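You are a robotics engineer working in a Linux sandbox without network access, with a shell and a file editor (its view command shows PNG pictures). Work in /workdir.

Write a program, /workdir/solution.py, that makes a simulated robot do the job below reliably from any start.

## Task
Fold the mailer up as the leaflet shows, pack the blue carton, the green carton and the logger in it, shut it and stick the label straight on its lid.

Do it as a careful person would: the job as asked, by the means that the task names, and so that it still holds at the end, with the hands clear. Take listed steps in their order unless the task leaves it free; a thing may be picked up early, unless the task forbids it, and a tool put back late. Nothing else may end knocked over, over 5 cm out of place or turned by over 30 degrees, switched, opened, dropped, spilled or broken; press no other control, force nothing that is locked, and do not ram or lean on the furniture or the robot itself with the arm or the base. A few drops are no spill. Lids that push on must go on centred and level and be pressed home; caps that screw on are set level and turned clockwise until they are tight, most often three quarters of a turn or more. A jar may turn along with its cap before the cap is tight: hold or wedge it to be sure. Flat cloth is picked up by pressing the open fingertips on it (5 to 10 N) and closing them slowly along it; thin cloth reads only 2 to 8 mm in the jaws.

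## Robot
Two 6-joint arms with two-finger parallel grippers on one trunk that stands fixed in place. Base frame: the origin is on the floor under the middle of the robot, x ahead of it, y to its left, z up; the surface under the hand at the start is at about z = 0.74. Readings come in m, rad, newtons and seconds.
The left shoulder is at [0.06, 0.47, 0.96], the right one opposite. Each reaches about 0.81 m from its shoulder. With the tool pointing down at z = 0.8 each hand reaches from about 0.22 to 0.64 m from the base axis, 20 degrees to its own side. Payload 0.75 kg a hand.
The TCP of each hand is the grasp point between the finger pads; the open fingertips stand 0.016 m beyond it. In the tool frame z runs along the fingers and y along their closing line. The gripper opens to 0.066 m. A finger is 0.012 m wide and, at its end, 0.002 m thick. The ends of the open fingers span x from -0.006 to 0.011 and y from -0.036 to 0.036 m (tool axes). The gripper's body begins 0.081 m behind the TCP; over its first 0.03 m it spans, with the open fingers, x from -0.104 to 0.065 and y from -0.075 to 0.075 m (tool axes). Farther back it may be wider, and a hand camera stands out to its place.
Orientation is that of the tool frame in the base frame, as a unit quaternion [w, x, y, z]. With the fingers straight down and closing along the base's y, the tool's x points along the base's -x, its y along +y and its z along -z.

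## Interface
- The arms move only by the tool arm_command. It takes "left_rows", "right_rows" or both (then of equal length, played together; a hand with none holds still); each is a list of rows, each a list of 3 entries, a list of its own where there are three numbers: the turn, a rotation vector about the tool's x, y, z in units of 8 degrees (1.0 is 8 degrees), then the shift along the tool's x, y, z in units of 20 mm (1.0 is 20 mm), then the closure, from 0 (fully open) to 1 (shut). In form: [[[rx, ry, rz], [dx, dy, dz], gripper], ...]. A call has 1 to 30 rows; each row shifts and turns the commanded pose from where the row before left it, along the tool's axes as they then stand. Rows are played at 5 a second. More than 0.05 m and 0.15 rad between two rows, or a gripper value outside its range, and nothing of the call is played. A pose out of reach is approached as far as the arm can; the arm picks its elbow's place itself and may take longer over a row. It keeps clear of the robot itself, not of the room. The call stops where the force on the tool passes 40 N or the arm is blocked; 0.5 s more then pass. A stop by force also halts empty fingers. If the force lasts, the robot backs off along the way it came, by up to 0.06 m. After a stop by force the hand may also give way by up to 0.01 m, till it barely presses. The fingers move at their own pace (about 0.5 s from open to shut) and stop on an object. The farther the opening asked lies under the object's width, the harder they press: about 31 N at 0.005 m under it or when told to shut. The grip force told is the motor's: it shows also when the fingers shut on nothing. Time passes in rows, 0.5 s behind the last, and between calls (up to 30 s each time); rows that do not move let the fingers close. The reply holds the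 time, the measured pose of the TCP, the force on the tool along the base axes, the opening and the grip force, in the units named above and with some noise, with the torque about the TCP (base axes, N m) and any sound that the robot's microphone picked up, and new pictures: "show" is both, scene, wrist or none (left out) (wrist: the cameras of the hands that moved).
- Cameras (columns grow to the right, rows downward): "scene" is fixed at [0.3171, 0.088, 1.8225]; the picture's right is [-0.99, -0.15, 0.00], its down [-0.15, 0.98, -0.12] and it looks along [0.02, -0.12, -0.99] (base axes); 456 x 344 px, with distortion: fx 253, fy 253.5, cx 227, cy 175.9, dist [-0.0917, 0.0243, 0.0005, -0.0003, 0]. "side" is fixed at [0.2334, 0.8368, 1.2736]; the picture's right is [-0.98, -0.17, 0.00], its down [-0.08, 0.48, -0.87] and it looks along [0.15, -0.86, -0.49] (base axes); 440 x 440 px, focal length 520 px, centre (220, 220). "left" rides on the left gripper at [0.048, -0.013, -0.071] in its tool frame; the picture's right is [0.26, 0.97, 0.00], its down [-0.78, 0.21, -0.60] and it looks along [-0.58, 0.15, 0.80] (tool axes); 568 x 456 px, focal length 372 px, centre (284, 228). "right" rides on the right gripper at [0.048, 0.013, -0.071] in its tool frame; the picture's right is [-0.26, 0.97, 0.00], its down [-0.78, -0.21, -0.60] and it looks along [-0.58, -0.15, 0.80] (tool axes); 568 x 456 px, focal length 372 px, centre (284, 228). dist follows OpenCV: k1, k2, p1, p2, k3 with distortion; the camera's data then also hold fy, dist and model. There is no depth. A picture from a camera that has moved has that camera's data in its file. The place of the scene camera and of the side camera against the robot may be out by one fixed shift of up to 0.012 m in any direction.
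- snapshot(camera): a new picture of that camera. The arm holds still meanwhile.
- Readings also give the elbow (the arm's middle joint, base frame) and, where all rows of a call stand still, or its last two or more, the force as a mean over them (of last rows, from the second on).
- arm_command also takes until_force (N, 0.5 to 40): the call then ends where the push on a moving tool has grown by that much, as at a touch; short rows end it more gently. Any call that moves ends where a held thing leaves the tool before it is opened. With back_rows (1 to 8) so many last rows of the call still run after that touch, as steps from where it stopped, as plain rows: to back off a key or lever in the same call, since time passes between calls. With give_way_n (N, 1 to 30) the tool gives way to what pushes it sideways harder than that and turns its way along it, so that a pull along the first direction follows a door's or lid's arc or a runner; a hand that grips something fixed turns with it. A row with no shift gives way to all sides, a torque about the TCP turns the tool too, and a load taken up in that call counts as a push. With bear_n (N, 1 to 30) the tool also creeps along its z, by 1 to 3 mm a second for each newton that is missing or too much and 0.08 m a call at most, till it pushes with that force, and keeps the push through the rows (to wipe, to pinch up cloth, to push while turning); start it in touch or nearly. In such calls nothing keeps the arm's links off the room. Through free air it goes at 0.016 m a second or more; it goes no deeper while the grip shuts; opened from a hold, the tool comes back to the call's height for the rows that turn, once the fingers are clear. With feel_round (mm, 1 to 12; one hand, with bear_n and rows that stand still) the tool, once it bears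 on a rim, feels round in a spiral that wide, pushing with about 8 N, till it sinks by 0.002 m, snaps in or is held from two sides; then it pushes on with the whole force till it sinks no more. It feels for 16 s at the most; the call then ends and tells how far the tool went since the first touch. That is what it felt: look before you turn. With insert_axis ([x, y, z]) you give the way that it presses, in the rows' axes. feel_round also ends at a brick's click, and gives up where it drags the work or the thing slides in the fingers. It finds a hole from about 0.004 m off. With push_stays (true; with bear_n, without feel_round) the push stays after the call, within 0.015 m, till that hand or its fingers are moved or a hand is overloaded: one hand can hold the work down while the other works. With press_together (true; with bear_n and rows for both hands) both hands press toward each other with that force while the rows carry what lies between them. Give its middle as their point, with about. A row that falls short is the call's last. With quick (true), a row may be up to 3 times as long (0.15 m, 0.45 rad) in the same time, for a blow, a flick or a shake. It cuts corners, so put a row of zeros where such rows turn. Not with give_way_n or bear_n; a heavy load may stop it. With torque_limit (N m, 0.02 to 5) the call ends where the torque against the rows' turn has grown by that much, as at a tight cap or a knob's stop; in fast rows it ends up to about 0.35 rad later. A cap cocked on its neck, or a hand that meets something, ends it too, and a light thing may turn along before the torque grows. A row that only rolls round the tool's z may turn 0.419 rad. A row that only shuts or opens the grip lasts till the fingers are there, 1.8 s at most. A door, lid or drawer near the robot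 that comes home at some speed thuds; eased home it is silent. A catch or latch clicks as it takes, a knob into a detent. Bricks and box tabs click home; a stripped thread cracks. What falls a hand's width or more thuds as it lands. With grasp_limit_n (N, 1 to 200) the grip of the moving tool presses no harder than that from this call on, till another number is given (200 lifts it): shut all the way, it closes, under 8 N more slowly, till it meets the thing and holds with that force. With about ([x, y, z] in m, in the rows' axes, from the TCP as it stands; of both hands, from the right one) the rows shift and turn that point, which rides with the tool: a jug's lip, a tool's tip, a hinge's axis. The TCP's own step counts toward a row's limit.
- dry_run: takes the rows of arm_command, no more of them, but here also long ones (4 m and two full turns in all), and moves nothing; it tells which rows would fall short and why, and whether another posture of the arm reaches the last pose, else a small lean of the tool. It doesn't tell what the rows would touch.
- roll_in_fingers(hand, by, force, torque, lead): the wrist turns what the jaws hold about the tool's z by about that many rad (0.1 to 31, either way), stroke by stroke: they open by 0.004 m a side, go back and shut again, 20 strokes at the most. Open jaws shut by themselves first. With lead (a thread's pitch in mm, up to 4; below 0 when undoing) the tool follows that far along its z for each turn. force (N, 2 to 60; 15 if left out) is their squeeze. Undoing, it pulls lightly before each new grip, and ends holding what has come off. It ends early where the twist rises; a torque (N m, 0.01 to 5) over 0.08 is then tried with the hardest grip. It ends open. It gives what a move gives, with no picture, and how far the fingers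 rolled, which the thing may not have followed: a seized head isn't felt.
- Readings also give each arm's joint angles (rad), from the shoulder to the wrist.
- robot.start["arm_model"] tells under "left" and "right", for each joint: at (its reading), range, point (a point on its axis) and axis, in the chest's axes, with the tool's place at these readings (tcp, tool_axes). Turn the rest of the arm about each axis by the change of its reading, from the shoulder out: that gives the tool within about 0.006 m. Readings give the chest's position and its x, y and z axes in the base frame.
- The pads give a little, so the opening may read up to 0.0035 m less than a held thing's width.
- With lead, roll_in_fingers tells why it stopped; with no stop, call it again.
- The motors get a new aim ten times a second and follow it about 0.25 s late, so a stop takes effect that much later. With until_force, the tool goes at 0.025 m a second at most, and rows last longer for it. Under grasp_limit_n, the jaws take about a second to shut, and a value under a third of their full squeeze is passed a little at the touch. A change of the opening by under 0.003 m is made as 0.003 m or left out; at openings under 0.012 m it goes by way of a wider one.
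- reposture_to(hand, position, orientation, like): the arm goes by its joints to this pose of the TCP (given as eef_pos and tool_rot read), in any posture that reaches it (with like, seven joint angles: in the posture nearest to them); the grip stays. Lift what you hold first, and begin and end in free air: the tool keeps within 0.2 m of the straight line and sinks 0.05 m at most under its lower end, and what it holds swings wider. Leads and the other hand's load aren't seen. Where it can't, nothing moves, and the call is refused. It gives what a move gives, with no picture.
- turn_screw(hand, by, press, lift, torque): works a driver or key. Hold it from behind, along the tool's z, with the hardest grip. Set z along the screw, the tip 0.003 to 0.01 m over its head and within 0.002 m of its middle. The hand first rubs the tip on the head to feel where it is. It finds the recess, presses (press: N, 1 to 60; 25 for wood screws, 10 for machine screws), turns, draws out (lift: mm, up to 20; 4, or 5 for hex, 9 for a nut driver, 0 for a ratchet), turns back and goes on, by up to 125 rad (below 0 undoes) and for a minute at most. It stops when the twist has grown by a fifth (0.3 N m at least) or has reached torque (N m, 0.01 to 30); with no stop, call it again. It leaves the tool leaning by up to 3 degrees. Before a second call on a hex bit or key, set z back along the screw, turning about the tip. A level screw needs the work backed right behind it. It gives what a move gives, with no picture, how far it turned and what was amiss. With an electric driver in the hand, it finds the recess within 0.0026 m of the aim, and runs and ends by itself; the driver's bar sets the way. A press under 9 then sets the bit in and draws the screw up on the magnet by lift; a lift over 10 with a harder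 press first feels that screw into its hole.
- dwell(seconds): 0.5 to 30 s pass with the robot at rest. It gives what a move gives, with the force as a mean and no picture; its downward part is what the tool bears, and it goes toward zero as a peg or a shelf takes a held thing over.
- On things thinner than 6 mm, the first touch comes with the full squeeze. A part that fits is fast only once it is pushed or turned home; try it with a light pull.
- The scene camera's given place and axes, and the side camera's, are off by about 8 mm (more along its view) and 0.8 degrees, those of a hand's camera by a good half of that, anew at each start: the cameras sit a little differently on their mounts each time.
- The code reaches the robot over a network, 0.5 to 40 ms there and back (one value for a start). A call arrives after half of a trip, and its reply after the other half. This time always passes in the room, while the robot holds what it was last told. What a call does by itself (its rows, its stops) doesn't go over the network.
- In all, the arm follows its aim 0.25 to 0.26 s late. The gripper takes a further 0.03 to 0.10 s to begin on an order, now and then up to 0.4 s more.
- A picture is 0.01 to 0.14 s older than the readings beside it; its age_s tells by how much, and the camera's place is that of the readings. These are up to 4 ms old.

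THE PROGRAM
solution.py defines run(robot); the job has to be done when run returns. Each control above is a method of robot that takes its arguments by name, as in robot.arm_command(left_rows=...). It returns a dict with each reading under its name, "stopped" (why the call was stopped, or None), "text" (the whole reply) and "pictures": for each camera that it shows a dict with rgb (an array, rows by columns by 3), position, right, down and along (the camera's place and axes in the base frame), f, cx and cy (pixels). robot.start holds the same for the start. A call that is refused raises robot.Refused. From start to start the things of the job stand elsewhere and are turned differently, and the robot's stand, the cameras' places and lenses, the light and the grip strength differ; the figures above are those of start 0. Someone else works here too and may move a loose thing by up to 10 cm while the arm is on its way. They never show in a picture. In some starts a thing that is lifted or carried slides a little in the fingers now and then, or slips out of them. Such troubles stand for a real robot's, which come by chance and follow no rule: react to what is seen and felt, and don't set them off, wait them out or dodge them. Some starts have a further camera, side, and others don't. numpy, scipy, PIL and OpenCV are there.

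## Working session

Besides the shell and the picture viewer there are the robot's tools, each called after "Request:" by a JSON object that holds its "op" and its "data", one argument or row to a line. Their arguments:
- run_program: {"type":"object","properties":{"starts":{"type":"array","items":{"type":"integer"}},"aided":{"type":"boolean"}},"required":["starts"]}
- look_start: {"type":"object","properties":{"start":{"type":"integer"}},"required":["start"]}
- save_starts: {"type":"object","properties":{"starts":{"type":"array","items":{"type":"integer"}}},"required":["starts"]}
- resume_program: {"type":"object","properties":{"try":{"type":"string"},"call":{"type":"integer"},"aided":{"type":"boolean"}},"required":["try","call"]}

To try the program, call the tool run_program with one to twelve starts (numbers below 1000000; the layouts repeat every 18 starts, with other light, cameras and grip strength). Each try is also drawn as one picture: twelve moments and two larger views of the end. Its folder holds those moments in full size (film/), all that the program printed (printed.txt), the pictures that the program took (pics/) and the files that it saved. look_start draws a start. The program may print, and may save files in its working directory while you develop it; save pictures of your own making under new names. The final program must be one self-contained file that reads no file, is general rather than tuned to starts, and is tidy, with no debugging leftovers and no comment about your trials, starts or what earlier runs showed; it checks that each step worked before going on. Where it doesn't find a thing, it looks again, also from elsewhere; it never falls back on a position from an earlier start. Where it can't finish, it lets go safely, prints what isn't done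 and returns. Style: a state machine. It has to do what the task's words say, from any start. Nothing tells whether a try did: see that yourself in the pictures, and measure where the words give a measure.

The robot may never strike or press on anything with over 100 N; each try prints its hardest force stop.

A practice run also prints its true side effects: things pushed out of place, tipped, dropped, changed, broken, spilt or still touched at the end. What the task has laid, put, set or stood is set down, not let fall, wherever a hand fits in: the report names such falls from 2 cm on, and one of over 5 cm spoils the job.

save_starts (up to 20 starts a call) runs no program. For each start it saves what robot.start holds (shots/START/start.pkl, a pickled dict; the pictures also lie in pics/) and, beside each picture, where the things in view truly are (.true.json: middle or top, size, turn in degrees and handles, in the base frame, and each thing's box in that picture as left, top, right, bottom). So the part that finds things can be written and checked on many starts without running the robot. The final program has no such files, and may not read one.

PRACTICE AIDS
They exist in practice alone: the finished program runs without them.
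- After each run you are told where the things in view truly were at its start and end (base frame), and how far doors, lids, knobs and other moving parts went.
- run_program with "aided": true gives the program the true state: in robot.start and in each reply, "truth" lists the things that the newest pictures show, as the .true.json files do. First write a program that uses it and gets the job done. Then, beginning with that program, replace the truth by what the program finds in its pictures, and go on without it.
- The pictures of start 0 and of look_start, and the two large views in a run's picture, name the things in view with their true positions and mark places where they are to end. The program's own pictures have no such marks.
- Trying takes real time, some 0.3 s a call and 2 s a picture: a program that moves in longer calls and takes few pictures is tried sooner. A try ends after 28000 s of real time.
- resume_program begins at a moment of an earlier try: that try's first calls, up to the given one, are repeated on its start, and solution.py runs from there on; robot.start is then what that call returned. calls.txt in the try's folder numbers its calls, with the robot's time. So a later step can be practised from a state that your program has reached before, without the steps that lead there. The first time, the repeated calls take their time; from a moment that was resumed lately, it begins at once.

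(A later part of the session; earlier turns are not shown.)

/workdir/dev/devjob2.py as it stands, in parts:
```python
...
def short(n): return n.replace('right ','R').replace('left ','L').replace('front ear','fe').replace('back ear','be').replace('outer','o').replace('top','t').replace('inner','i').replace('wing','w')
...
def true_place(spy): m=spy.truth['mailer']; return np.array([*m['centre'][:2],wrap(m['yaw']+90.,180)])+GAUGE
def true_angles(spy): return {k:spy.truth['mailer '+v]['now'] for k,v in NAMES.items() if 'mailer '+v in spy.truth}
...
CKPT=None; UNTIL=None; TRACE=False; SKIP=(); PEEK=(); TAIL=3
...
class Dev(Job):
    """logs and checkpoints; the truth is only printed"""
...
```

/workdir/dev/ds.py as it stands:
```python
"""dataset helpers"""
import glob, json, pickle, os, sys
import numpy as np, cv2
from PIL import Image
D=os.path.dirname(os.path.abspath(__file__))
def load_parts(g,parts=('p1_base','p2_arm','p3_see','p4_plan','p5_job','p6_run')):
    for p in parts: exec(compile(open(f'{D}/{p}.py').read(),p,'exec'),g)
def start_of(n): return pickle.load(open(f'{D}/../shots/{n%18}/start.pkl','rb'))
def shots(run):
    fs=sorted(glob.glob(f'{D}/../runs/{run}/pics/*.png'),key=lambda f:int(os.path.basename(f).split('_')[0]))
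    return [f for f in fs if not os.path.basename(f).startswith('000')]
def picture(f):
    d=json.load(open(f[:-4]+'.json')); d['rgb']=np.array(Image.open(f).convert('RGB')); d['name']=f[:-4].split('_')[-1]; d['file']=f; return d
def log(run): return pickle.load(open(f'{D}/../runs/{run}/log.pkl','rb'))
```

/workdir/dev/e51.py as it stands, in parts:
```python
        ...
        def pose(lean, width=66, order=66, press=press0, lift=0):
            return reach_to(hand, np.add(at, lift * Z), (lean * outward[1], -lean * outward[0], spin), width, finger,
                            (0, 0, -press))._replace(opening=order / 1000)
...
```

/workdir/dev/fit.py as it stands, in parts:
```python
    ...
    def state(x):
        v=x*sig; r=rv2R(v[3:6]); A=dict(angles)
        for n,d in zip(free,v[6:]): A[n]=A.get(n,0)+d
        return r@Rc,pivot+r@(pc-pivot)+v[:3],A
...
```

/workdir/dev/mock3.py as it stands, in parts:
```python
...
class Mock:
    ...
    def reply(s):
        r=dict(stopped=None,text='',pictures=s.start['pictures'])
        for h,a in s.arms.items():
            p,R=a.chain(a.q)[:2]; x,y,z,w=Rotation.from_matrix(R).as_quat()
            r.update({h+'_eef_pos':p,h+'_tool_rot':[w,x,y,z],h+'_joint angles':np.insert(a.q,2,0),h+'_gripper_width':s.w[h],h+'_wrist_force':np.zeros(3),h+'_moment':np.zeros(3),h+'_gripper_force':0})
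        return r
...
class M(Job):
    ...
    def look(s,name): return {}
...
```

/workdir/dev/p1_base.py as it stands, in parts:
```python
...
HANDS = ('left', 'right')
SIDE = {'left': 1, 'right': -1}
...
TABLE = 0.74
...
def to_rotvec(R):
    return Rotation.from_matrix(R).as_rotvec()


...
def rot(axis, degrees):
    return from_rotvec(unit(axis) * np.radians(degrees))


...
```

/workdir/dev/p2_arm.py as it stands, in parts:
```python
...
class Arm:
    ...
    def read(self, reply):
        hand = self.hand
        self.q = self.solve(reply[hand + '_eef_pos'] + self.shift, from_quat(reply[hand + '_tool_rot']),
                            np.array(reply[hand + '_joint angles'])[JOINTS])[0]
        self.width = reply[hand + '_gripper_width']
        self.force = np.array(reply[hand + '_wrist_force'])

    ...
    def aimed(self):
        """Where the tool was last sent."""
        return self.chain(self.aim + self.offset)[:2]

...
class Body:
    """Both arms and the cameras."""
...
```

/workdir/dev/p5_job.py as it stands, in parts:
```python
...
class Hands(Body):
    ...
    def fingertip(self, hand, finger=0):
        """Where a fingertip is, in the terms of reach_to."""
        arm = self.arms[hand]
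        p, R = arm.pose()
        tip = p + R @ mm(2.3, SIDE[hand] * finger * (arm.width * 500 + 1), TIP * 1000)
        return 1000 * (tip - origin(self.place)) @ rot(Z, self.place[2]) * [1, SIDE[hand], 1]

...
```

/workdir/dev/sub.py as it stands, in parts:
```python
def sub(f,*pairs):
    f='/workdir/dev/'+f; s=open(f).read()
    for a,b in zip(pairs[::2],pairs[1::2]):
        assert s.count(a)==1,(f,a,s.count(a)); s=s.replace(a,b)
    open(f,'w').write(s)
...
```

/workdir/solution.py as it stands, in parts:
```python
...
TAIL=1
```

```bash
cd /workdir; cat dev/devjob2.py; cat dev/vz.py; cat b.sh; ls runs | tail -30
```

```text
import pickle, time, traceback, base64, zlib
np.set_printoptions(linewidth=200,suppress=True,precision=1)
class Spy:
    def __init__(s,robot): s.rb=robot; s.start=robot.start; s.Refused=robot.Refused; s.n=0; s.shots=0; s.truth={}; s.fresh=set(); s.note(robot.start)
    def note(s,r):
        for t in r.get('truth') or []: s.truth[t['name']]=t; s.fresh.add(t['name'])
        for l in r.get('text','').split('\n'):
            if ': [' not in l and not l.startswith(('time_s','left_gr','right_gr','left_hand','taken')) and l.strip() and 'picture' not in l and 'stops so far' not in l and 'held thing left' not in l: print('   >',s.n,l[:160])
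        return r
    def __getattr__(s,k):
        f=getattr(s.rb,k)
        def g(**kw):
            s.n+=1; s.shots+=k=='snapshot'; return s.note(f(**kw))
        return g
NAMES={'front':'front wall','back':'back wall','lid':'lid','tuck':'tuck flap'}
for _h in HANDS: NAMES.update({_h+' '+a:_h+' '+b for a,b in (('back ear','back ear'),('front ear','front ear'),('wing','lid wing'),('outer','outer wall'),('top','wall top'),('inner','inner wall'))})
def short(n): return n.replace('right ','R').replace('left ','L').replace('front ear','fe').replace('back ear','be').replace('outer','o').replace('top','t').replace('inner','i').replace('wing','w')
GAUGE=np.zeros(3)
def true_place(spy): m=spy.truth['mailer']; return np.array([*m['centre'][:2],wrap(m['yaw']+90.,180)])+GAUGE
def true_angles(spy): return {k:spy.truth['mailer '+v]['now'] for k,v in NAMES.items() if 'mailer '+v in spy.truth}
def true_thing(spy,name):
    t=spy.truth[name]; return Thing(np.array(t['centre'])+GAUGE,rot(Z,wrap(t['yaw']+90.,180) if name=='label' else t['yaw']))
CKPT=None; UNTIL=None; TRACE=False; SKIP=(); PEEK=(); TAIL=3
def _pack(v):
    if isinstance(v,(Thing,Pose)): return ('!'+type(v).__name__,tuple(v))
    if isinstance(v,dict): return {k:_pack(x) for k,x in v.items()}
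    return v
def _unpack(v):
    if isinstance(v,tuple) and len(v)==2 and isinstance(v[0],str) and v[0][0]=='!': return globals()[v[0][1:]](*v[1])
    if isinstance(v,dict): return {k:_unpack(x) for k,x in v.items()}
    return v
def yaw_of(R): return np.degrees(np.arctan2(R[1,0],R[0,0]))
class Dev(Job):
    """logs and checkpoints; the truth is only printed"""
    log=[]; state=None; shown={}; seen=[]
    def look(s,name):
        p=super().look(name); p['shot']=s.robot.shots; s.seen=s.seen[-2:]+[p]; return p
    def record(s,kind,pictures,**more):
        keep=('name','pose','q','f','fy','cx','cy','dist','shot','position','right','down','along')
        s.log.append(dict(kind=kind,n=s.robot.n,state=s.state,attempt=s.attempt,pictures=[{k:p[k] for k in keep if k in p} for p in pictures],
            truth=dict(s.robot.truth),fresh=set(s.robot.fresh),place=s.place,angles=dict(s.angles),hands={h:(*a.pose(),a.width) for h,a in s.arms.items()},gauge=GAUGE.copy(),**_pack(more))); s.robot.fresh=set()
    def calibrate_on_blank(s):
        super().calibrate_on_blank(); s.record('survey',s.pictures[:-len(s.fixed)])
        if s.robot.truth: GAUGE[:2]=(s.place-true_place(s.robot))[:2]; print('  gauge',GAUGE*1000,s.place-true_place(s.robot))
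    def inspect(s,outcomes=({},)):
        before=(s.place,dict(s.angles)); n=s.robot.shots
        try: super().inspect(outcomes)
        finally: s.record('inspect',s.pictures,before=before,outcomes=outcomes)
        a=true_angles(s.robot); ch=[k for k,v in s.angles.items() if abs(v-s.shown.get(k,0))>2.5 or abs(a.get(k,0)-s.shown.get(k+'!',0))>5]
        s.shown={**s.shown,**{k:s.angles[k] for k in ch},**{k+'!':a.get(k,0) for k in ch}}
        print(f'  [{s.robot.n}]',' '.join(f'{short(k)}={s.angles[k]:.0f}'+(f'({a[k]:.0f})' if k in a else '') for k in ch),'|',s.place*[1000,1000,1],
              (s.place-true_place(s.robot))*[1000,1000,1] if a else '','AGAIN'*(s.robot.shots>n+3))
    def confirm(s,hands):
        ok=super().confirm(hands); s.record('confirm',s.seen[-2:],ok=ok)
        if not ok: print('  DOUBT')
        return ok
    def spot(s,name,picture):
        ok=super().spot(name,picture); s.record('spot',[picture],name=name,ok=ok)
        if not ok: print('  NOT SEEN',name)
        elif name in s.robot.truth:
            t=relative(s.things[name],true_thing(s.robot,name)); print('  spot',name,t.p*1000,'%.1f'%wrap(yaw_of(t.R),360 if name=='label' else 180),'SIDE'*(s.sizes[name]!=ITEMS.get(name,LABEL)))
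        return ok
    def sight_held(s,hand,name,held,camera,*a):
        try: new=super().sight_held(hand,name,held,camera,*a)
        finally: s.record('held',s.seen[-1:],name=name,held=held)
        d=relative(new,held); print('  held',name,d.p*1000,np.degrees(to_rotvec(d.R)),end='')
        print(' err',(absolute(new,Thing(*s.arms[hand].pose())).p-true_thing(s.robot,name).p)@rot(Z,s.place[2])*1000) if s.robot.truth else print()
        return new
    def packed(s,name):
        ok=super().packed(name)
        if ok and s.robot.truth:
            for n in ITEMS:
                t=relative(true_thing(s.robot,n),Thing(origin(s.place),rot(Z,s.place[2])))
                if abs(t.p[1])<0.09 and (n==name or name=='logger'): print('  in',n,t.p*1000,'%.0f'%wrap(yaw_of(t.R),180),'tilt',s.robot.truth[n]['tilt'])
        return ok
    def labelled(s):
        ok=super().labelled()
        if ok:
            print('  label seen at',s.label_at,end=' ')
            if s.robot.truth: t=relative(true_thing(s.robot,'label'),Thing(origin(s.place),rot(Z,s.place[2]))); print('true',t.p*1000,'%.0f'%wrap(yaw_of(t.R),180),s.robot.truth['label']['foot_top_z'],end='')
            print()
        return ok
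    def bring(s,acts,later=None):
        act=super().bring(acts,later)
        if len(acts)>1: print('  by',HANDS[acts.index(act)])
        return act
    def slide(s,goal): print('  slide',goal*[1000,1000,1]); super().slide(goal)
    def drag(s,goal): print('  drag',goal*[1000,1000,1]); super().drag(goal)
    def move(s,ways,**k):
        ok=super().move(ways,**k)
        if TRACE and s.place is not None and (k.get('touching') or not ok):
            for h in ways:
                a=s.arms[h]; e=1000*(a.pose()[0]-a.last[0])@rot(Z,s.place[2])*[1,SIDE[h],1]; print('     ',s.robot.n,h[0],'tip',s.fingertip(h),'err',e,'F',a.force,'w %.1f'%(a.width*1000))
        return ok
    def work(s,hand,way,**k):
        super().work(hand,way,**k)
        if s.rehearsed is None and s.state and s.state.startswith(PEEK):
            for c in ('scene',*HANDS): s.look(c)
            a=true_angles(s.robot); m=s.robot.truth['mailer']
            print('     ',s.robot.n,hand[0],' '.join(f'{short(k)}={a[k]:.0f}' for k in a if abs(a[k])>3),'|',(true_place(s.robot)-s.place)*[1000,1000,1],m['tilt'],
                  *[f'{h[0]}{s.fingertip(h)}{1000*(s.arms[h].pose()[0]-s.arms[h].aimed()[0])@rot(Z,s.place[2])*[1,SIDE[h],1]} w{s.arms[h].width*1000:.0f}' for h in HANDS])
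    def save(s):
        d={k:v for k,v in s.__dict__.items() if k not in ('robot','reply','room','arms','log','pictures','seen')}
        pickle.dump(dict(gauge=GAUGE,n=s.robot.n,truth=s.robot.truth,d=_pack(d),arms={h:{k:tuple(v) if k=='last' else v for k,v in a.__dict__.items()} for h,a in s.arms.items()},room=s.room.layers),open(f'ck_{s.robot.n}.pkl','wb'))
    def load(s):
        c=pickle.loads(zlib.decompress(base64.b64decode(CKPT))); s.robot.n=c['n']; GAUGE[:]=c['gauge']; s.robot.truth=c['truth'] if s.robot.truth else {}; s.__dict__.update(_unpack(c['d']))
        for h,v in c['arms'].items(): a=Arm.__new__(Arm); a.__dict__.update(v); s.arms[h]=a
        s.room=Room.__new__(Room); s.room.arms=s.arms; s.room.layers=c['room']
        if not s.things: s.things={n:true_thing(s.robot,n) for n in (*ITEMS,'label')}
        s.pictures=[s.look(n) for n in (*HANDS,'scene')]
    def states(s):
        states=super().states(); names=[x.name for x in states]
        return [x for x in states[names.index(s.state) if s.state else 0:names.index(UNTIL) if UNTIL else None] if x.name not in SKIP]
    def achieve(s,state):
        s.state=state.name
        if s.room: s.save()
        print(s.robot.n,state.name); super().achieve(state)
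def run(robot):
    import contextlib
    with open('out.txt','w',buffering=1) as f, contextlib.redirect_stdout(f): run2(robot)
    print(''.join(open('out.txt').readlines()[-TAIL:]))
def run2(robot):
    job=Dev(Spy(robot)); t0=time.time(); undone='?'
    try:
        if CKPT: job.load()
        undone=job.work_through()
        if UNTIL and not undone: job.state=UNTIL; job.save()
        else: job.finish()
    except Exception: print(traceback.format_exc()[-700:])
    pickle.dump(job.log,open('log.pkl','wb')); print('undone',undone[:1],'calls',job.robot.n,'real %.0f s'%(time.time()-t0))
"""vision dev helpers"""
import sys; sys.path.insert(0,'/workdir/dev')
from ds import *
load_parts(globals()); exec(open('/workdir/dev/devjob2.py').read())
_sh={}
def pics(run,e):
    if run not in _sh: _sh[run]=shots(run)
    out=[]
    for p in e['pictures']:
        q=prepare(picture(_sh[run][p['shot']-1])); q.update(p); out.append(q)
    return out
def tangles(e): return {k:e['truth']['mailer '+v]['now'] for k,v in NAMES.items()}
def tplace(e): m=e['truth']['mailer']; return np.array([*m['centre'][:2],wrap(m['yaw']+90.,180)])+e['gauge']
def tthing(e,n): t=e['truth'][n]; return Thing(np.array(t['centre'])+e['gauge'],rot(Z,t['yaw']))
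def canvas(p,k=2,gain=1.4): return cv2.resize(np.clip(p['rgb']*gain,0,255).astype(np.uint8),None,fx=k,fy=k,interpolation=cv2.INTER_CUBIC)
def lines(im,p,pose,P,k=2,col=(255,255,0),closed=True):
    P=np.vstack([np.linspace(a,b,6) for a,b in zip(P,np.roll(P,-1,0))][:None if closed else -1])
    cv2.polylines(im,[np.round(((project(p,pose,P)+.5)*k-.5)*8).astype(np.int32)],closed,col,1,cv2.LINE_AA,3)
def draw(p,place,angles,k=2,col=(255,255,0),im=None):
    im=canvas(p,k) if im is None else im
    for n,(R,t) in panel_poses(angles).items(): lines(im,p,seen_from(place,p['pose']),BLANK[n][3]@R.T+t,k,col)
    return im
def crop(im,p,place,k=2,size=None,at=(20,0,50)):
    c=project(p,seen_from(place,p['pose']),mm(*at)[None])[0]*k; s=size or (200*k if p['name'] in HANDS else 60*k)
    im=cv2.getRectSubPix(im,(2*s,2*s),tuple(map(float,c)))
    return im[::-1,::-1] if p['name'] in HANDS else im
def sheet(ims,cols=3,w=None,out='/workdir/v/a.png'):
    w=w or 1560//cols; ims=[cv2.resize(np.ascontiguousarray(i),(w,w*i.shape[0]//i.shape[1]),interpolation=cv2.INTER_AREA) for i in ims]
    h=max(i.shape[0] for i in ims); W=np.zeros((h*-(-len(ims)//cols),w*cols,3),np.uint8)
    for j,i in enumerate(ims): W[j//cols*h:j//cols*h+i.shape[0],j%cols*w:j%cols*w+w]=i
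    Image.fromarray(W).save(out)
def fangles(e):
    """truth angles mended by the panels' centres"""
    a=tangles(e); pl=tplace(e); R=rot(Z,pl[2]); out=dict(a)
    for n in NAMES:
        t=e['truth']['mailer '+NAMES[n]]; c=(np.array(t['centre'])+e['gauge']-origin(pl))@R
        o=BLANK[n][3]; mid=(o.min(0)+o.max(0))/2
        def err(x): P=panel_poses({**out,n:x})[n]; return np.linalg.norm(P[0]@mid+P[1]-c)
        if 'top' in n or 'mailer '+NAMES[n] not in e['fresh']: continue
        xs=np.arange(-10,140,1.); es=[err(x) for x in xs]
        if err(out[n])>min(es)+0.0035: out[n]=xs[np.argmin(es)]
    return out
def inspects(run): return [e for e in log(run) if e['kind']=='inspect']
#!/bin/sh
# b.sh [run-prefix call] ['extra python'] : dev build, optionally with a checkpoint
cd /workdir/dev; cat p1_base.py p2_arm.py p3_see.py p4_plan.py p5_job.py p6_run.py devjob2.py > ../solution.py; cd ..
if [ $# -ge 2 ]; then ./ck.sh runs/$(ls runs | grep "^$1") $2; shift 2; fi
[ -n "$1" ] && printf '%s\n' "$1" >> solution.py
python3 -m py_compile solution.py
071_start21
071_start24
071_start25
071_start29
071_start33
072_start24
073_start37
073_start39
073_start41
073_start44
073_start45
073_start48
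074_start54
074_start55
074_start56
074_start57
074_start58
074_start59
074_start60
074_start61
074_start62
074_start63
074_start64
074_start65
075_start56
075_start58
075_start62
075_start64
076_start57
076_start64
```

```bash
cd /workdir; for s in 57 59 65 54; do echo == $s; grep -n -A14 "roll the left" runs/074_start$s/out.txt | cut -c1-200 | head -16; done; ls runs/074_start57 | head -50
```

```text
== 57
55:361 roll the left inner wall in
56-  drag [460. -60. -10.]
57-  [373] back=68(69) | [454.3 -59.2  -8.9] [-1.4 -0.1  0.1] 
58-  [392] back=76(84) Lbe=80(89) Lo=58(52) Lt=0(46) Li=10(64) Rbe=77(88) | [440.9 -50.1  -7. ] [ 0.1  0.  -0. ] 
59-   > 401 stopped in row 24 (left hand): the force on the tool passed its limit at 40 N (the readings are from after the stop); the commanded pose is now the measured one
60:roll the left inner wall in: a move was stopped
61-  [406] front=74(90) Lbe=80(125) Lo=52(52) Lt=56(47) Li=56(62) Rbe=77(77) | [436.9 -47.3  -8.9] [ 1.1 -0.2 -0.9] 
62:could not roll the left inner wall in: the mailer does not look as it should
63:undone ['roll the left inner wall in'] calls 435 real 1384 s
== 59
56:359 roll the left inner wall in
57-  [378] back=74(86) Lbe=82(77) Lfe=84(81) Lo=55(51) Lt=0(50) Li=11(62) Rbe=79(118) | [453.2 -19.6   3.2] [0.5 0.7 0.2] 
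58-   > 389 stopped in row 4 (left hand): the force on the tool passed its limit at 43 N (the readings are from after the stop); the commanded pose is now the measured one
59:roll the left inner wall in: a move was stopped
60-  [394] front=76(89) Lbe=83(124) Lo=52(69) Lt=56(50) Li=56(62) Rbe=80(80) | [451.5 -24.9  -0.1] [ 0.8  0.4 -0.1] 
61-  drag [460. -10. -20.]
62-  [406] front=77(77) back=74(74) Lbe=83(78) Lo=52(52) | [458.9  -5.6 -18.2] [ 0.2  0.7 -0.2] 
63:roll the left inner wall in: a move was stopped
64-  [426]  | [443.   10.6 -19.2] [ 0.3  1.  -0.2] 
65-  [450] front=80(80) back=76(80) Lfe=81(81) Li=56(68) Ro=39(36) | [434.2  62.2 -16.1] [ 0.5  0.5 -0.1] AGAIN
66:could not roll the left inner wall in: it did not work in 4 attempts
67:undone ['roll the left inner wall in'] calls 452 real 1413 s
== 65
62:374 roll the left inner wall in
63-  [393] back=74(83) Lbe=81(78) Lfe=81(78) Lo=55(52) Lt=0(45) Li=12(63) | [445.4 -13.    3.1] [-0.1  1.4  0.1] 
64-  drag [460. -40. -10.]
65-  [405] back=72(74) Rw=-3(-1) | [459.2 -34.7  -7.9] [0.6 0.8 0.1] 
66-   > 414 stopped in row 23 (left hand): the force on the tool passed its limit at 40 N (the readings are from after the stop); the commanded pose is now the measured one
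67:roll the left inner wall in: a move was stopped
68-  [419] front=72(88) back=74(85) Lbe=80(110) Lo=52(52) Lt=56(45) Li=56(62) | [464.6 -39.2 -14.8] [1.1 0.2 0.2] 
69-  [440] Lbe=81(78) Lt=56(38) Li=56(69) | [454.7 -37.4 -11.3] [ 1.2  1.1 -0.3] 
70:could not roll the left inner wall in: the mailer does not look as it should
71:undone ['roll the left inner wall in'] calls 469 real 1449 s
== 54
62:418 roll the left inner wall in
63-   > 429 heard: click, click
64-  [437] front=90(90) back=87(86) tuck=21(21) Lbe=90(90) Lfe=90(90) Lo=90(90) Lt=84(80) Li=96(99) Rbe=101(106) Rfe=87(103) | [459.9 -14.8  -6.1] [ 0.3  0.4 -0.1] 
65-437 lock the left side wall
66-437 roll the right inner wall in
67-  drag [390. 110.  10.]
68-  [449] Rfe=86(85) | [392.1 111.6  10.3] [0.5 0.8 0.3] 
69-   > 459 heard: click, click
70-  [466] Rbe=90(90) Rfe=90(90) Ro=90(90) Rt=84(80) Ri=96(100) | [394.7 110.3  11.5] [ 0.1  0.5 -0.5] 
71-466 lock the right side wall
72-466 pack the blue carton
73-  drag [390. 110.   0.]
74-  [478]  | [389.7 111.2   0.2] [0.2 0.4 0.2] 
75-  spot blue carton [-1.2  1.1 -0. ] -0.3 
76-  held blue carton [-2.2  0.1  0.5] [-0.  -1.3  0.3] err [-0.9 -1.1  0.4]
calls.txt
ck_107.pkl
ck_139.pkl
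ck_199.pkl
ck_235.pkl
ck_250.pkl
ck_265.pkl
ck_292.pkl
ck_307.pkl
ck_334.pkl
ck_361.pkl
ck_41.pkl
ck_57.pkl
ck_73.pkl
film
film.png
log.pkl
out.txt
pics
printed.txt
solution.py
```

```bash
cd /workdir; cat ck.sh; cat dev/ds.py; sed -n 270,300p dev/p3_see.py; sed -n 355,382p runs/074_start57/calls.txt | cut -c1-150
```

```text
#!/bin/sh
# ck.sh runs/xxx N : embed checkpoint in solution.py
python3 -c "
import base64,zlib,sys
open('/workdir/solution.py','a').write('\nCKPT=%r\n'%base64.b64encode(zlib.compress(open('/workdir/$1/ck_$2.pkl','rb').read())).decode())"
"""dataset helpers"""
import glob, json, pickle, os, sys
import numpy as np, cv2
from PIL import Image
D=os.path.dirname(os.path.abspath(__file__))
def load_parts(g,parts=('p1_base','p2_arm','p3_see','p4_plan','p5_job','p6_run')):
    for p in parts: exec(compile(open(f'{D}/{p}.py').read(),p,'exec'),g)
def start_of(n): return pickle.load(open(f'{D}/../shots/{n%18}/start.pkl','rb'))
def shots(run):
    fs=sorted(glob.glob(f'{D}/../runs/{run}/pics/*.png'),key=lambda f:int(os.path.basename(f).split('_')[0]))
    return [f for f in fs if not os.path.basename(f).startswith('000')]
def picture(f):
    d=json.load(open(f[:-4]+'.json')); d['rgb']=np.array(Image.open(f).convert('RGB')); d['name']=f[:-4].split('_')[-1]; d['file']=f; return d
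def log(run): return pickle.load(open(f'{D}/../runs/{run}/log.pkl','rb'))
    def unpack(x):
        return place + x[:3] * [0.01, 0.01, 4], {**angles, **{name: angles[name] + 5 * d for name, d in zip(creases, x[3:])}}

    def model(x):
        where, bent = unpack(x)
        return [seen_from(where, nudged(picture['pose'], part[:3] * 0.001, part[3:] * (0.2 if picture['name'] in HANDS else 0.03)))
                for picture, part in zip(pictures, x[count:].reshape(-1, 6))], bent

    x = fit_edges(pictures, model, count + 6 * len(pictures), reaches)
    return *unpack(x), model(x)[0]


def likeness(pictures, poses, angles):
    """How well the mailer, folded so, explains the pictures: card inside its outline, and cut edges where it has them."""
    score = 0
    for picture, pose in zip(pictures, poses):
        mask, edges = edges_in_view(picture, pose, angles)
        score += cv2.sumElems((picture['card'] - picture['bare']) * mask)[0]
        if edges.cut.any():
            score += 15 * sample(picture['near_ridge'], edges.pixels[None, edges.cut]).sum()
    return score


def mismatch(pictures, poses, angles):
    """The share of the mailer's outline that the pictures contradict."""
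    wrong = right = 0
    for picture, pose in zip(pictures, poses):
        edges = edges_in_view(picture, pose, angles)[1]
        if not edges.cut.all():
            scale = 0.005 * picture['f'] / np.linalg.norm(pose[1]) + 1
            inner, outer = (sample(picture['card'] - picture['bare'], (edges.pixels + d * edges.normals)[None, ~edges.cut], 0)
355 667.7 s dwell
356 672.1 s arm_command
357 674.3 s arm_command
358 680.9 s arm_command
359 681.0 s snapshot
360 681.0 s snapshot
361 681.0 s snapshot
362 685.5 s arm_command
363 685.6 s snapshot
364 685.6 s snapshot
365 687.2 s arm_command
366 688.6 s arm_command
367 692.2 s arm_command
368 693.7 s arm_command
369 694.9 s arm_command
370 698.7 s arm_command
371 698.7 s snapshot
372 698.7 s snapshot
373 698.8 s snapshot
374 705.6 s arm_command
375 705.7 s snapshot
376 705.7 s snapshot
377 706.9 s arm_command
378 710.7 s arm_command
379 711.7 s arm_command
380 712.8 s arm_command
381 715.4 s arm_command
382 720.8 s arm_command
```

```bash
cd /workdir; cat > ck.sh <<'E'
#!/bin/sh
# ck.sh runs/xxx N : embed checkpoint in solution.py (several: the one nearest to the start's joints is used)
python3 -c "
import base64,zlib,sys
open('/workdir/solution.py','a').write('\nCKPT=(CKPT or [])+[%r]\n'%base64.b64encode(zlib.compress(open('/workdir/$1/ck_$2.pkl','rb').read())).decode())"
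E
cat > b.sh <<'E'
#!/bin/sh
# b.sh [run-prefix call]... ['extra python'] : dev build, optionally with checkpoints
cd /workdir/dev; cat p1_base.py p2_arm.py p3_see.py p4_plan.py p5_job.py p6_run.py devjob2.py > ../solution.py; cd ..
while [ $# -ge 2 ]; do ./ck.sh runs/$(ls runs | grep "^$1") $2; shift 2; done
[ -n "$1" ] && printf '%s\n' "$1" >> solution.py
python3 -m py_compile solution.py
E
python3 - <<'E'
exec(open('/workdir/dev/sub.py').read())
sub('/workdir/dev/devjob2.py',"c=pickle.loads(zlib.decompress(base64.b64decode(CKPT))); s.robot.n","c=min((pickle.loads(zlib.decompress(base64.b64decode(k))) for k in CKPT),key=lambda c:sum(np.abs(c['arms'][h]['q']-s.arms[h].q).sum() for h in HANDS)); s.robot.n")
E
cat dev/sub.py
cat > dev/e52.py <<'E'
PEEK=('roll',); TAIL=1; UNTIL='lock the left side wall'
_work=Dev.work
def work(s,hand,way,**k):
    if k.get('counter')==0.6 and s.rehearsed is None:
        for part in (way[:4],way[4:6],way[6:8],way[8:9],way[9:10],way[10:11],way[11:13],way[13:]):
            if part: _work(s,hand,part,**k)
    else: _work(s,hand,way,**k)
Dev.work=work
_st=Dev.states
Dev.states=lambda s:[x._replace(tries=1) for x in _st(s)]
E
./b.sh 074_start57 361 074_start59 359 074_start65 374 "$(cat dev/e52.py)"
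```

```text
def sub(f,*pairs):
    f='/workdir/dev/'+f; s=open(f).read()
    for a,b in zip(pairs[::2],pairs[1::2]):
        assert s.count(a)==1,(f,a,s.count(a)); s=s.replace(a,b)
    open(f,'w').write(s)
def between(f,a,b,new):
    f='/workdir/dev/'+f; s=open(f).read(); i=s.index(a); j=s.index(b,i) if b else len(s); open(f,'w').write(s[:i]+new+s[j:])
Traceback (most recent call last):
  File "<stdin>", line 2, in <module>
  File "<string>", line 2, in sub
FileNotFoundError: [Errno 2] No such file or directory: '/workdir/dev//workdir/dev/devjob2.py'
```

```bash
cd /workdir; python3 - <<'E'
exec(open('/workdir/dev/sub.py').read())
sub('devjob2.py',"c=pickle.loads(zlib.decompress(base64.b64decode(CKPT))); s.robot.n","c=min((pickle.loads(zlib.decompress(base64.b64decode(k))) for k in CKPT),key=lambda c:sum(np.abs(c['arms'][h]['q']-s.arms[h].q).sum() for h in HANDS)); s.robot.n")
E
./b.sh 074_start57 361 074_start59 359 074_start65 374 "$(cat dev/e52.py)"
```

```text
(no output)
```

Request:
{"op": "resume_program", "data": {
  "try": "074_start59",
  "call": 359,
  "aided": true
}}

```text
start 59: the program ran to its end; ended at 707 s after 74 calls; force stops 0; side effects: none; picture: runs/077_start59/film.png
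truly, at the start (base frame, m): mailer middle [0.283, 0.015, 0.741], turned -90.0 degrees; blue carton middle [0.377, 0.322, 0.763], turned -94.0 degrees; mailer inside top [0.287, 0.015, 0.743], turned -90.0 degrees; green carton middle [0.303, 0.328, 0.758], turned -94.0 degrees; logger middle [0.231, 0.334, 0.757], turned -94.0 degrees; label middle [0.35, -0.379, 0.815], turned -61.0 degrees; mailer right back ear middle [0.363, -0.101, 0.741], turned to 0.0 degrees (shut 90.0, open 0.0); sample board middle [0.303, 0.328, 0.744], turned -94.0 degrees; mailer right outer wall middle [0.283, -0.109, 0.741], turned to -0.0 degrees (shut 90.0, open 0.0); mailer back wall middle [0.364, 0.015, 0.741], turned to -0.0 degrees (shut 90.0, open 0.0); mailer right lid wing middle [0.445, -0.089, 0.741], turned to 0.0 degrees (shut 90.0, open 0.0); mailer right wall top middle [0.283, -0.14, 0.741], turned to 0.0 degrees (shut 90.0, open 0.0); mailer lid middle [0.444, 0.016, 0.741], turned to -0.0 degrees (shut 90.0, open 0.0); mailer right inner wall middle [0.284, -0.17, 0.741], turned to 0.0 degrees (shut 90.0, open 0.0); mailer right front ear middle [0.203, -0.102, 0.741], turned to -0.0 degrees (shut 90.0, open 0.0); mailer left inner wall middle [0.282, 0.199, 0.741], turned to 0.0 degrees (shut 90.0, open 0.0)
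truly, at the end (base frame, m): mailer middle [0.456, -0.03, 0.741], turned -87.0 degrees; blue carton middle [0.377, 0.322, 0.763], turned -94.0 degrees; mailer inside top [0.46, -0.03, 0.743], turned -87.0 degrees; green carton middle [0.303, 0.328, 0.758], turned -94.0 degrees; logger middle [0.231, 0.334, 0.757], turned -94.0 degrees; label middle [0.35, -0.379, 0.815], turned -61.0 degrees; mailer right inner wall middle [0.465, -0.185, 0.807], turned to 15.5 degrees (shut 90.0, open 0.0); mailer left lid wing middle [0.519, 0.078, 0.849], turned to 0.3 degrees (shut 90.0, open 0.0); mailer right lid wing middle [0.531, -0.131, 0.849], turned to -1.5 degrees (shut 90.0, open 0.0); mailer right wall top middle [0.464, -0.169, 0.781], turned to 0.6 degrees (shut 90.0, open 0.0); mailer left wall top middle [0.45, 0.062, 0.797], turned to 74.5 degrees (shut 90.0, open 0.0); mailer tuck flap middle [0.531, -0.026, 0.923], turned to 13.6 degrees (shut 90.0, open 0.0); mailer right front ear middle [0.431, -0.126, 0.767], turned to 86.3 degrees (shut 90.0, open 0.0); mailer left front ear middle [0.42, 0.06, 0.767], turned to 89.5 degrees (shut 90.0, open 0.0); mailer left outer wall middle [0.45, 0.065, 0.769], turned to 89.7 degrees (shut 90.0, open 0.0); mailer right outer wall middle [0.463, -0.146, 0.76], turned to 42.9 degrees (shut 90.0, open 0.0)
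truly, parts that move: mailer right back ear turns from 90 (shut) to 0 (open) degrees: 0 at the start, -1.4 to 136 on the way, 120.6 at the end; mailer right outer wall turns from 90 (shut) to 0 (open) degrees: -0 at the start, -0.2 to 85.1 on the way, 42.9 at the end; mailer back wall turns from 90 (shut) to 0 (open) degrees: -0 at the start, -0.1 to 90 on the way, 85.5 at the end; mailer right lid wing turns from 90 (shut) to 0 (open) degrees: 0 at the start, -6.8 to 0.6 on the way, -1.5 at the end; mailer right wall top turns from 90 (shut) to 0 (open) degrees: 0 at the start, 0 to 7.8 on the way, 0.6 at the end; mailer lid turns from 90 (shut) to 0 (open) degrees: -0 at the start, -0 to 9.4 on the way, 0.1 at the end; mailer right inner wall turns from 90 (shut) to 0 (open) degrees: 0 at the start, 0 to 35.7 on the way, 15.5 at the end; mailer right front ear turns from 90 (shut) to 0 (open) degrees: -0 at the start, -0 to 137.2 on the way, 86.3 at the end
undone [] calls 433 real 96 s
```

```bash
cd /workdir; ls runs | tail -2; cat runs/$(ls runs | tail -1)/out.txt | cut -c1-260
```

```text
076_start64
077_start59
362 roll the left inner wall in
      370 r front=91 back=90 tuck=14 Lbe=77 Lfe=81 Lo=43 Li=15 Rbe=104 Rfe=99 Rw=-7 Ro=43 Ri=16 | [-1.2  0.9 -0.2] 0 l[-15.8 214.  105.5][ 0.2  0.6 -1. ] w52 r[ 4.7 84.6 42. ][ 0.9 -1.4 -2. ] w24
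      374 r front=88 back=86 tuck=14 Lbe=77 Lfe=81 Lo=43 Li=15 Rbe=106 Rfe=100 Rw=-4 Ro=43 Ri=16 | [-1.2  0.9 -0.2] 0 l[-15.9 214.  105.3][ 0.1  0.6 -1.2] w52 r[ 4.2 84.3 44.8][ 0.2 -1.6 -1.6] w30
      379 l front=88 back=86 tuck=14 Lbe=77 Lfe=87 Lo=70 Li=18 Rbe=107 Rfe=101 Rw=-5 Ro=43 Ri=16 | [-1.2  0.9 -0.2] 0 l[-18.3 143.4  82.1][-2.3 -5.   1.6] w52 r[ 4.1 83.2 44.7][ 0.1 -2.7 -1.7] w30
      383 l front=88 back=86 tuck=14 Lbe=90 Lfe=90 Lo=90 Lt=14 Li=35 Rbe=108 Rfe=102 Rw=-5 Ro=43 Ri=16 | [-2.2  0.9 -0.2] 0 l[-19.9  89.6  75.7][-3.8 -2.3  0.5] w52 r[ 4.  82.9 44.5][-0.  -3.  -1.9] w30
      387 l front=88 back=86 tuck=14 Lbe=90 Lfe=90 Lo=90 Lt=33 Li=46 Rbe=108 Rfe=102 Rw=-5 Ro=43 Ri=16 | [-2.2  0.9 -0.2] 0 l[-20.   78.6  57.9][-3.9 -0.3 -2.8] w49 r[ 4.1 82.6 44.5][ 0.1 -3.2 -1.9] w30
      391 l front=88 back=86 tuck=14 Lbe=90 Lfe=90 Lo=90 Lt=50 Li=47 Rbe=109 Rfe=102 Rw=-5 Ro=43 Ri=16 | [-2.2  0.9 -0.2] 0 l[-17.8  76.2  47.5][-1.7  1.1 -0.9] w49 r[ 3.9 82.4 44.4][-0.1 -3.4 -2. ] w30
      395 l front=88 back=86 tuck=14 Lbe=90 Lfe=90 Lo=90 Lt=60 Li=47 Rbe=109 Rfe=102 Rw=-5 Ro=43 Ri=16 | [-2.2  0.9 -0.2] 0 l[-16.1  75.6  42.1][-1.2  1.2 -0.9] w49 r[ 3.9 82.4 44.3][-0.1 -3.4 -2.1] w30
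      399 l front=88 back=86 tuck=14 Lbe=90 Lfe=90 Lo=90 Lt=70 Li=47 Rbe=109 Rfe=102 Rw=-5 Ro=43 Ri=16 | [-2.2  0.9 -0.2] 0 l[-14.4  76.6  36.4][-0.7  1.9 -2.1] w46 r[ 3.9 82.3 44.3][-0.1 -3.5 -2.1] w30
      403 l front=88 back=86 tuck=14 Lbe=90 Lfe=90 Lo=90 Lt=78 Li=46 Rbe=109 Rfe=102 Rw=-5 Ro=43 Ri=16 | [-2.2  0.9 -0.2] 0 l[-13.   77.1  32.8][-0.5  1.3 -1.3] w43 r[ 3.9 82.3 44.3][-0.1 -3.6 -2.1] w30
      407 l front=88 back=86 tuck=14 Lbe=90 Lfe=90 Lo=90 Lt=98 Li=47 Rbe=112 Rfe=105 Rw=-5 Ro=43 Ri=16 | [-1.2 -1.1 -0.2] 0 l[-10.9  79.9  23.1][-0.8  0.6 -2.4] w34 r[ 3.7 82.9 43.9][-0.3 -3.  -2.5] w30
      411 l front=88 back=86 tuck=14 Lbe=89 Lfe=89 Lo=89 Lt=98 Li=61 Rbe=112 Rfe=105 Rw=-5 Ro=43 Ri=16 | [-1.2 -1.1 -0.2] 0 l[-11.8  86.2  17.9][-2.7 -2.4 -1.3] w31 r[ 3.8 82.7 43.9][-0.3 -3.2 -2.5] w30
      415 l front=88 back=86 tuck=14 Lbe=90 Lfe=90 Lo=90 Lt=69 Li=112 Rbe=120 Rfe=113 Rw=-5 Ro=43 Ri=16 | [-2.2 -5.1 -0.2] 0 l[-11.7  88.1  19.5][ -2.9 -10.3   7.1] w9 r[ 2.8 82.5 41.9][-1.2 -3.5 -4.5] w30
      419 l front=88 back=86 tuck=14 Lbe=90 Lfe=90 Lo=90 Lt=73 Li=107 Rbe=120 Rfe=112 Rw=-5 Ro=43 Ri=16 | [-2.2 -5.1 -0.2] 0 l[-11.9  89.2  18.5][ -3.1 -13.5   5.7] w11 r[ 2.7 82.3 41.7][-1.3 -3.7 -4.7] w30
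      423 l front=88 back=86 tuck=14 Lbe=90 Lfe=90 Lo=90 Lt=73 Li=106 Rbe=120 Rfe=113 Rw=-5 Ro=43 Ri=16 | [-3.2 -5.1  0.8] 0 l[-8.9 96.7 21.2][-0.1 -6.6  8.2] w30 r[ 2.1 81.9 41.9][-1.9 -4.1 -4.5] w30
      428 r front=91 back=86 tuck=14 Lbe=90 Lfe=90 Lo=90 Lt=74 Li=104 Rbe=121 Rfe=114 Ro=43 Ri=16 | [-2.2 -2.1  0.8] 0 l[-37.6  87.   76.3][-0.2 -1.   1.3] w30 r[ -3.2 109.9 122.4][ 0.5  0.  -1.3] w32
  [433] front=91(91) back=82(86) Lbe=90(90) Lfe=90(90) Lo=90(90) Lt=84(74) Li=96(104) Rbe=103(121) Rfe=88(86) | [455.8 -30.3   3.3] [0.1 0.1 0.3] 
undone [] calls 433 real 96 s
```

```bash
cd /workdir; cat > dev/e52.py <<'E'
TAIL=1; UNTIL='lock the left side wall'
_work=Dev.work
def peek(s,hand):
    for c in ('scene',*HANDS): s.look(c)
    a=true_angles(s.robot); m=s.robot.truth['mailer']; arm=s.arms[hand]; ta=s.robot.truth['mailer '+hand+' outer wall']
    print('  ',s.robot.n,' '.join(f'{short(k)}={a[k]:.0f}' for k in ('front','back',hand+' outer',hand+' top',hand+' inner')),'|',(true_place(s.robot)-s.place)*[1000,1000,1],'z %.0f'%(1000*(ta['centre'][2]-TABLE)),
          s.fingertip(hand,-1),1000*(arm.pose()[0]-arm.aimed()[0])@rot(Z,s.place[2])*[1,SIDE[hand],1],np.degrees(to_rotvec(arm.pose()[1]@arm.aimed()[1].T))@rot(Z,s.place[2]),'w%.1f g%.0f'%(arm.width*1000,s.reply[hand+'_gripper_force']),arm.force)
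def work(s,hand,way,**k):
    _work(s,hand,way,**k)
    if s.rehearsed is None and s.state.startswith('roll') and s.state.split()[2]==hand and (k.get('counter') or 'rest' in k): peek(s,hand)
Dev.work=work
_st=Dev.states
Dev.states=lambda s:[x._replace(tries=1) for x in _st(s)]
E
./b.sh 074_start57 361 074_start59 359 074_start65 374 "$(cat dev/e52.py)"; sed -n 404,428p runs/074_start59/calls.txt | cut -c1-150 | tr '\n' ';'
```

```text
404 756.3 s snapshot;405 756.4 s snapshot;406 756.4 s snapshot;407 763.4 s arm_command;408 765.3 s arm_command;409 765.4 s snapshot;410 765.4 s snapshot;411 766.6 s arm_command;412 770.4 s arm_command;413 771.9 s arm_command;414 773.0 s arm_command;415 775.8 s arm_command;416 778.3 s arm_command;417 780.1 s arm_command;418 782.2 s arm_command;419 784.6 s arm_command;420 786.3 s arm_command;421 788.6 s arm_command;422 795.3 s arm_command;423 797.4 s arm_command;424 797.5 s snapshot;425 797.5 s snapshot;426 797.6 s snapshot;427 805.0 s arm_command;428 807.0 s arm_command;
```

Request:
{"op": "resume_program", "data": {
  "try": "074_start59",
  "call": 359,
  "aided": true
}}

```text
start 59: the program ran to its end; ended at 701 s after 34 calls; force stops 0; side effects: none; picture: runs/078_start59/film.png
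truly, at the start (base frame, m): mailer middle [0.283, 0.015, 0.741], turned -90.0 degrees; blue carton middle [0.377, 0.322, 0.763], turned -94.0 degrees; mailer inside top [0.287, 0.015, 0.743], turned -90.0 degrees; green carton middle [0.303, 0.328, 0.758], turned -94.0 degrees; logger middle [0.231, 0.334, 0.757], turned -94.0 degrees; label middle [0.35, -0.379, 0.815], turned -61.0 degrees; mailer right back ear middle [0.363, -0.101, 0.741], turned to 0.0 degrees (shut 90.0, open 0.0); sample board middle [0.303, 0.328, 0.744], turned -94.0 degrees; mailer right outer wall middle [0.283, -0.109, 0.741], turned to -0.0 degrees (shut 90.0, open 0.0); mailer back wall middle [0.364, 0.015, 0.741], turned to -0.0 degrees (shut 90.0, open 0.0); mailer right lid wing middle [0.445, -0.089, 0.741], turned to 0.0 degrees (shut 90.0, open 0.0); mailer right wall top middle [0.283, -0.14, 0.741], turned to 0.0 degrees (shut 90.0, open 0.0); mailer lid middle [0.444, 0.016, 0.741], turned to -0.0 degrees (shut 90.0, open 0.0); mailer right inner wall middle [0.284, -0.17, 0.741], turned to 0.0 degrees (shut 90.0, open 0.0); mailer right front ear middle [0.203, -0.102, 0.741], turned to -0.0 degrees (shut 90.0, open 0.0); mailer left inner wall middle [0.282, 0.199, 0.741], turned to 0.0 degrees (shut 90.0, open 0.0)
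truly, at the end (base frame, m): mailer middle [0.457, -0.029, 0.741], turned -88.0 degrees; blue carton middle [0.377, 0.322, 0.763], turned -94.0 degrees; mailer inside top [0.461, -0.029, 0.743], turned -88.0 degrees; green carton middle [0.303, 0.328, 0.758], turned -94.0 degrees; logger middle [0.231, 0.334, 0.757], turned -94.0 degrees; label middle [0.35, -0.379, 0.815], turned -61.0 degrees; mailer right inner wall middle [0.462, -0.183, 0.807], turned to 15.6 degrees (shut 90.0, open 0.0); mailer right lid wing middle [0.53, -0.131, 0.849], turned to -1.4 degrees (shut 90.0, open 0.0); mailer left lid wing middle [0.523, 0.078, 0.849], turned to 0.3 degrees (shut 90.0, open 0.0); mailer right wall top middle [0.462, -0.167, 0.782], turned to 0.6 degrees (shut 90.0, open 0.0); mailer left wall top middle [0.454, 0.064, 0.797], turned to 76.6 degrees (shut 90.0, open 0.0); mailer tuck flap middle [0.532, -0.026, 0.923], turned to 13.6 degrees (shut 90.0, open 0.0); mailer right front ear middle [0.43, -0.124, 0.768], turned to 85.3 degrees (shut 90.0, open 0.0); mailer left front ear middle [0.424, 0.063, 0.768], turned to 89.5 degrees (shut 90.0, open 0.0); mailer left outer wall middle [0.454, 0.067, 0.769], turned to 89.6 degrees (shut 90.0, open 0.0); mailer right outer wall middle [0.461, -0.145, 0.76], turned to 43.1 degrees (shut 90.0, open 0.0)
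truly, parts that move: mailer right back ear turns from 90 (shut) to 0 (open) degrees: 0 at the start, 0 to 114.8 on the way, 114.8 at the end; mailer right outer wall turns from 90 (shut) to 0 (open) degrees: -0 at the start, -0 to 43.2 on the way, 43.1 at the end; mailer back wall turns from 90 (shut) to 0 (open) degrees: -0 at the start, -0 to 90.1 on the way, 86.3 at the end; mailer right lid wing turns from 90 (shut) to 0 (open) degrees: 0 at the start, -7.2 to 0.5 on the way, -1.4 at the end; mailer right wall top turns from 90 (shut) to 0 (open) degrees: 0 at the start, 0 to 0.6 on the way, 0.6 at the end; mailer lid turns from 90 (shut) to 0 (open) degrees: -0 at the start, -0 to 0.1 on the way, 0.1 at the end; mailer right inner wall turns from 90 (shut) to 0 (open) degrees: 0 at the start, 0 to 15.6 on the way, 15.6 at the end; mailer right front ear turns from 90 (shut) to 0 (open) degrees: -0 at the start, -0 to 105.3 on the way, 85.3 at the end
undone [] calls 393 real 54 s
```

```bash
cd /workdir; cat runs/$(ls runs | tail -1)/out.txt | cut -c1-260
```

```text
362 roll the left inner wall in
   374 front=87 back=86 Lo=90 Lt=99 Li=59 | [-1.2 -2.1 -0.2] z 29 [-12.   68.   15.3] [-2.9 -3.3 -1.1] [-0.7  0.2 -0.2] w33.0 g0 [-5.5  7.3  5.5]
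   378 front=87 back=86 Lo=90 Lt=70 Li=110 | [-1.2 -3.1 -1.2] z 29 [-11.   84.9  18.9] [-2.2 -7.9  7.3] [-1.4 -0.6  0.3] w9.6 g29 [  4.6 -10.1  -0.3]
   382 front=87 back=86 Lo=90 Lt=76 Li=104 | [-1.2 -3.1 -1.2] z 29 [-10.8  85.   17.7] [ -2.1 -11.1   6.2] [-2.8 -0.8  0.5] w11.6 g30 [-1.9  3.8 21.9]
   386 front=87 back=86 Lo=90 Lt=76 Li=103 | [-2.2 -3.1 -0.2] z 29 [-7.1 81.8 19.6] [ 1.8 -5.9 10.2] [-1.  -0.6 -0.1] w29.7 g0 [ 3.4 -5.5 -2.3]
  [393] front=90(90) back=82(86) Lbe=90(90) Lfe=90(90) Lo=90(90) Lt=84(77) Li=96(102) Rbe=103(115) Rfe=87(85) | [457.4 -28.6   1.8] [ 0.7  0.8 -0.2] 
undone [] calls 393 real 54 s
```

```bash
cd /workdir; cat >> dev/e52.py <<'E'
_play=Body.take
def take(s,reply):
    _play(s,reply)
    if s.state and s.state.startswith('roll'):
        t=[l[:110] for l in reply['text'].split('\n') if ': [' not in l and not l.startswith(('time_s','left_gr','right_gr','taken')) and l.strip()]
        print('     T',s.robot.n,reply['stopped'],t,s.fingertip('left',-1),s.arms['left'].force)
Body.take=take
E
./b.sh 074_start57 361 074_start59 359 074_start65 374 "$(cat dev/e52.py)"
```

```text
(no output)
```

Request:
{"op": "resume_program", "data": {
  "try": "074_start59",
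  "call": 359,
  "aided": true
}}

```text
start 59: the program ran to its end; ended at 709 s after 36 calls; force stops 0; side effects: none; picture: runs/079_start59/film.png
truly, at the start (base frame, m): mailer middle [0.283, 0.015, 0.741], turned -90.0 degrees; blue carton middle [0.377, 0.322, 0.763], turned -94.0 degrees; mailer inside top [0.287, 0.015, 0.743], turned -90.0 degrees; green carton middle [0.303, 0.328, 0.758], turned -94.0 degrees; logger middle [0.231, 0.334, 0.757], turned -94.0 degrees; label middle [0.35, -0.379, 0.815], turned -61.0 degrees; mailer right back ear middle [0.363, -0.101, 0.741], turned to 0.0 degrees (shut 90.0, open 0.0); sample board middle [0.303, 0.328, 0.744], turned -94.0 degrees; mailer right outer wall middle [0.283, -0.109, 0.741], turned to -0.0 degrees (shut 90.0, open 0.0); mailer back wall middle [0.364, 0.015, 0.741], turned to -0.0 degrees (shut 90.0, open 0.0); mailer right lid wing middle [0.445, -0.089, 0.741], turned to 0.0 degrees (shut 90.0, open 0.0); mailer right wall top middle [0.283, -0.14, 0.741], turned to 0.0 degrees (shut 90.0, open 0.0); mailer lid middle [0.444, 0.016, 0.741], turned to -0.0 degrees (shut 90.0, open 0.0); mailer right inner wall middle [0.284, -0.17, 0.741], turned to 0.0 degrees (shut 90.0, open 0.0); mailer right front ear middle [0.203, -0.102, 0.741], turned to -0.0 degrees (shut 90.0, open 0.0); mailer left inner wall middle [0.282, 0.199, 0.741], turned to 0.0 degrees (shut 90.0, open 0.0)
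truly, at the end (base frame, m): mailer middle [0.452, -0.032, 0.741], turned -80.0 degrees; blue carton middle [0.377, 0.322, 0.763], turned -94.0 degrees; mailer inside top [0.456, -0.031, 0.743], turned -80.0 degrees; green carton middle [0.303, 0.328, 0.758], turned -94.0 degrees; logger middle [0.231, 0.334, 0.757], turned -94.0 degrees; label middle [0.35, -0.379, 0.815], turned -61.0 degrees; sample board middle [0.303, 0.328, 0.744], turned -94.0 degrees; label feeder middle [0.383, -0.361, 0.777], turned -61.0 degrees; mailer right front ear middle [0.431, -0.133, 0.772], turned to 79.3 degrees (shut 90.0, open 0.0); mailer left wall top middle [0.431, 0.096, 0.788], turned to 50.6 degrees (shut 90.0, open 0.0); mailer left front ear middle [0.399, 0.057, 0.772], turned to 80.7 degrees (shut 90.0, open 0.0); mailer right inner wall middle [0.478, -0.185, 0.806], turned to 15.5 degrees (shut 90.0, open 0.0); mailer left inner wall middle [0.435, 0.069, 0.798], turned to 62.8 degrees (shut 90.0, open 0.0); mailer front wall middle [0.393, -0.042, 0.768], turned to 76.6 degrees (shut 90.0, open 0.0); mailer right wall top middle [0.475, -0.169, 0.781], turned to 0.6 degrees (shut 90.0, open 0.0); mailer left outer wall middle [0.433, 0.08, 0.763], turned to 51.6 degrees (shut 90.0, open 0.0)
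truly, parts that move: mailer right back ear turns from 90 (shut) to 0 (open) degrees: 0 at the start, 0 to 121.8 on the way, 120.6 at the end; mailer right outer wall turns from 90 (shut) to 0 (open) degrees: -0 at the start, -0 to 43.2 on the way, 42.4 at the end; mailer back wall turns from 90 (shut) to 0 (open) degrees: -0 at the start, -0 to 89.8 on the way, 85.3 at the end; mailer right lid wing turns from 90 (shut) to 0 (open) degrees: 0 at the start, -7.1 to 0.5 on the way, -1.3 at the end; mailer right wall top turns from 90 (shut) to 0 (open) degrees: 0 at the start, 0 to 0.6 on the way, 0.6 at the end; mailer lid turns from 90 (shut) to 0 (open) degrees: -0 at the start, -0 to 0.1 on the way, 0.1 at the end; mailer right inner wall turns from 90 (shut) to 0 (open) degrees: 0 at the start, 0 to 15.6 on the way, 15.5 at the end; mailer right front ear turns from 90 (shut) to 0 (open) degrees: -0 at the start, -0 to 116 on the way, 79.3 at the end
undone ['roll the left inner wall in'] calls 395 real 81 s
```

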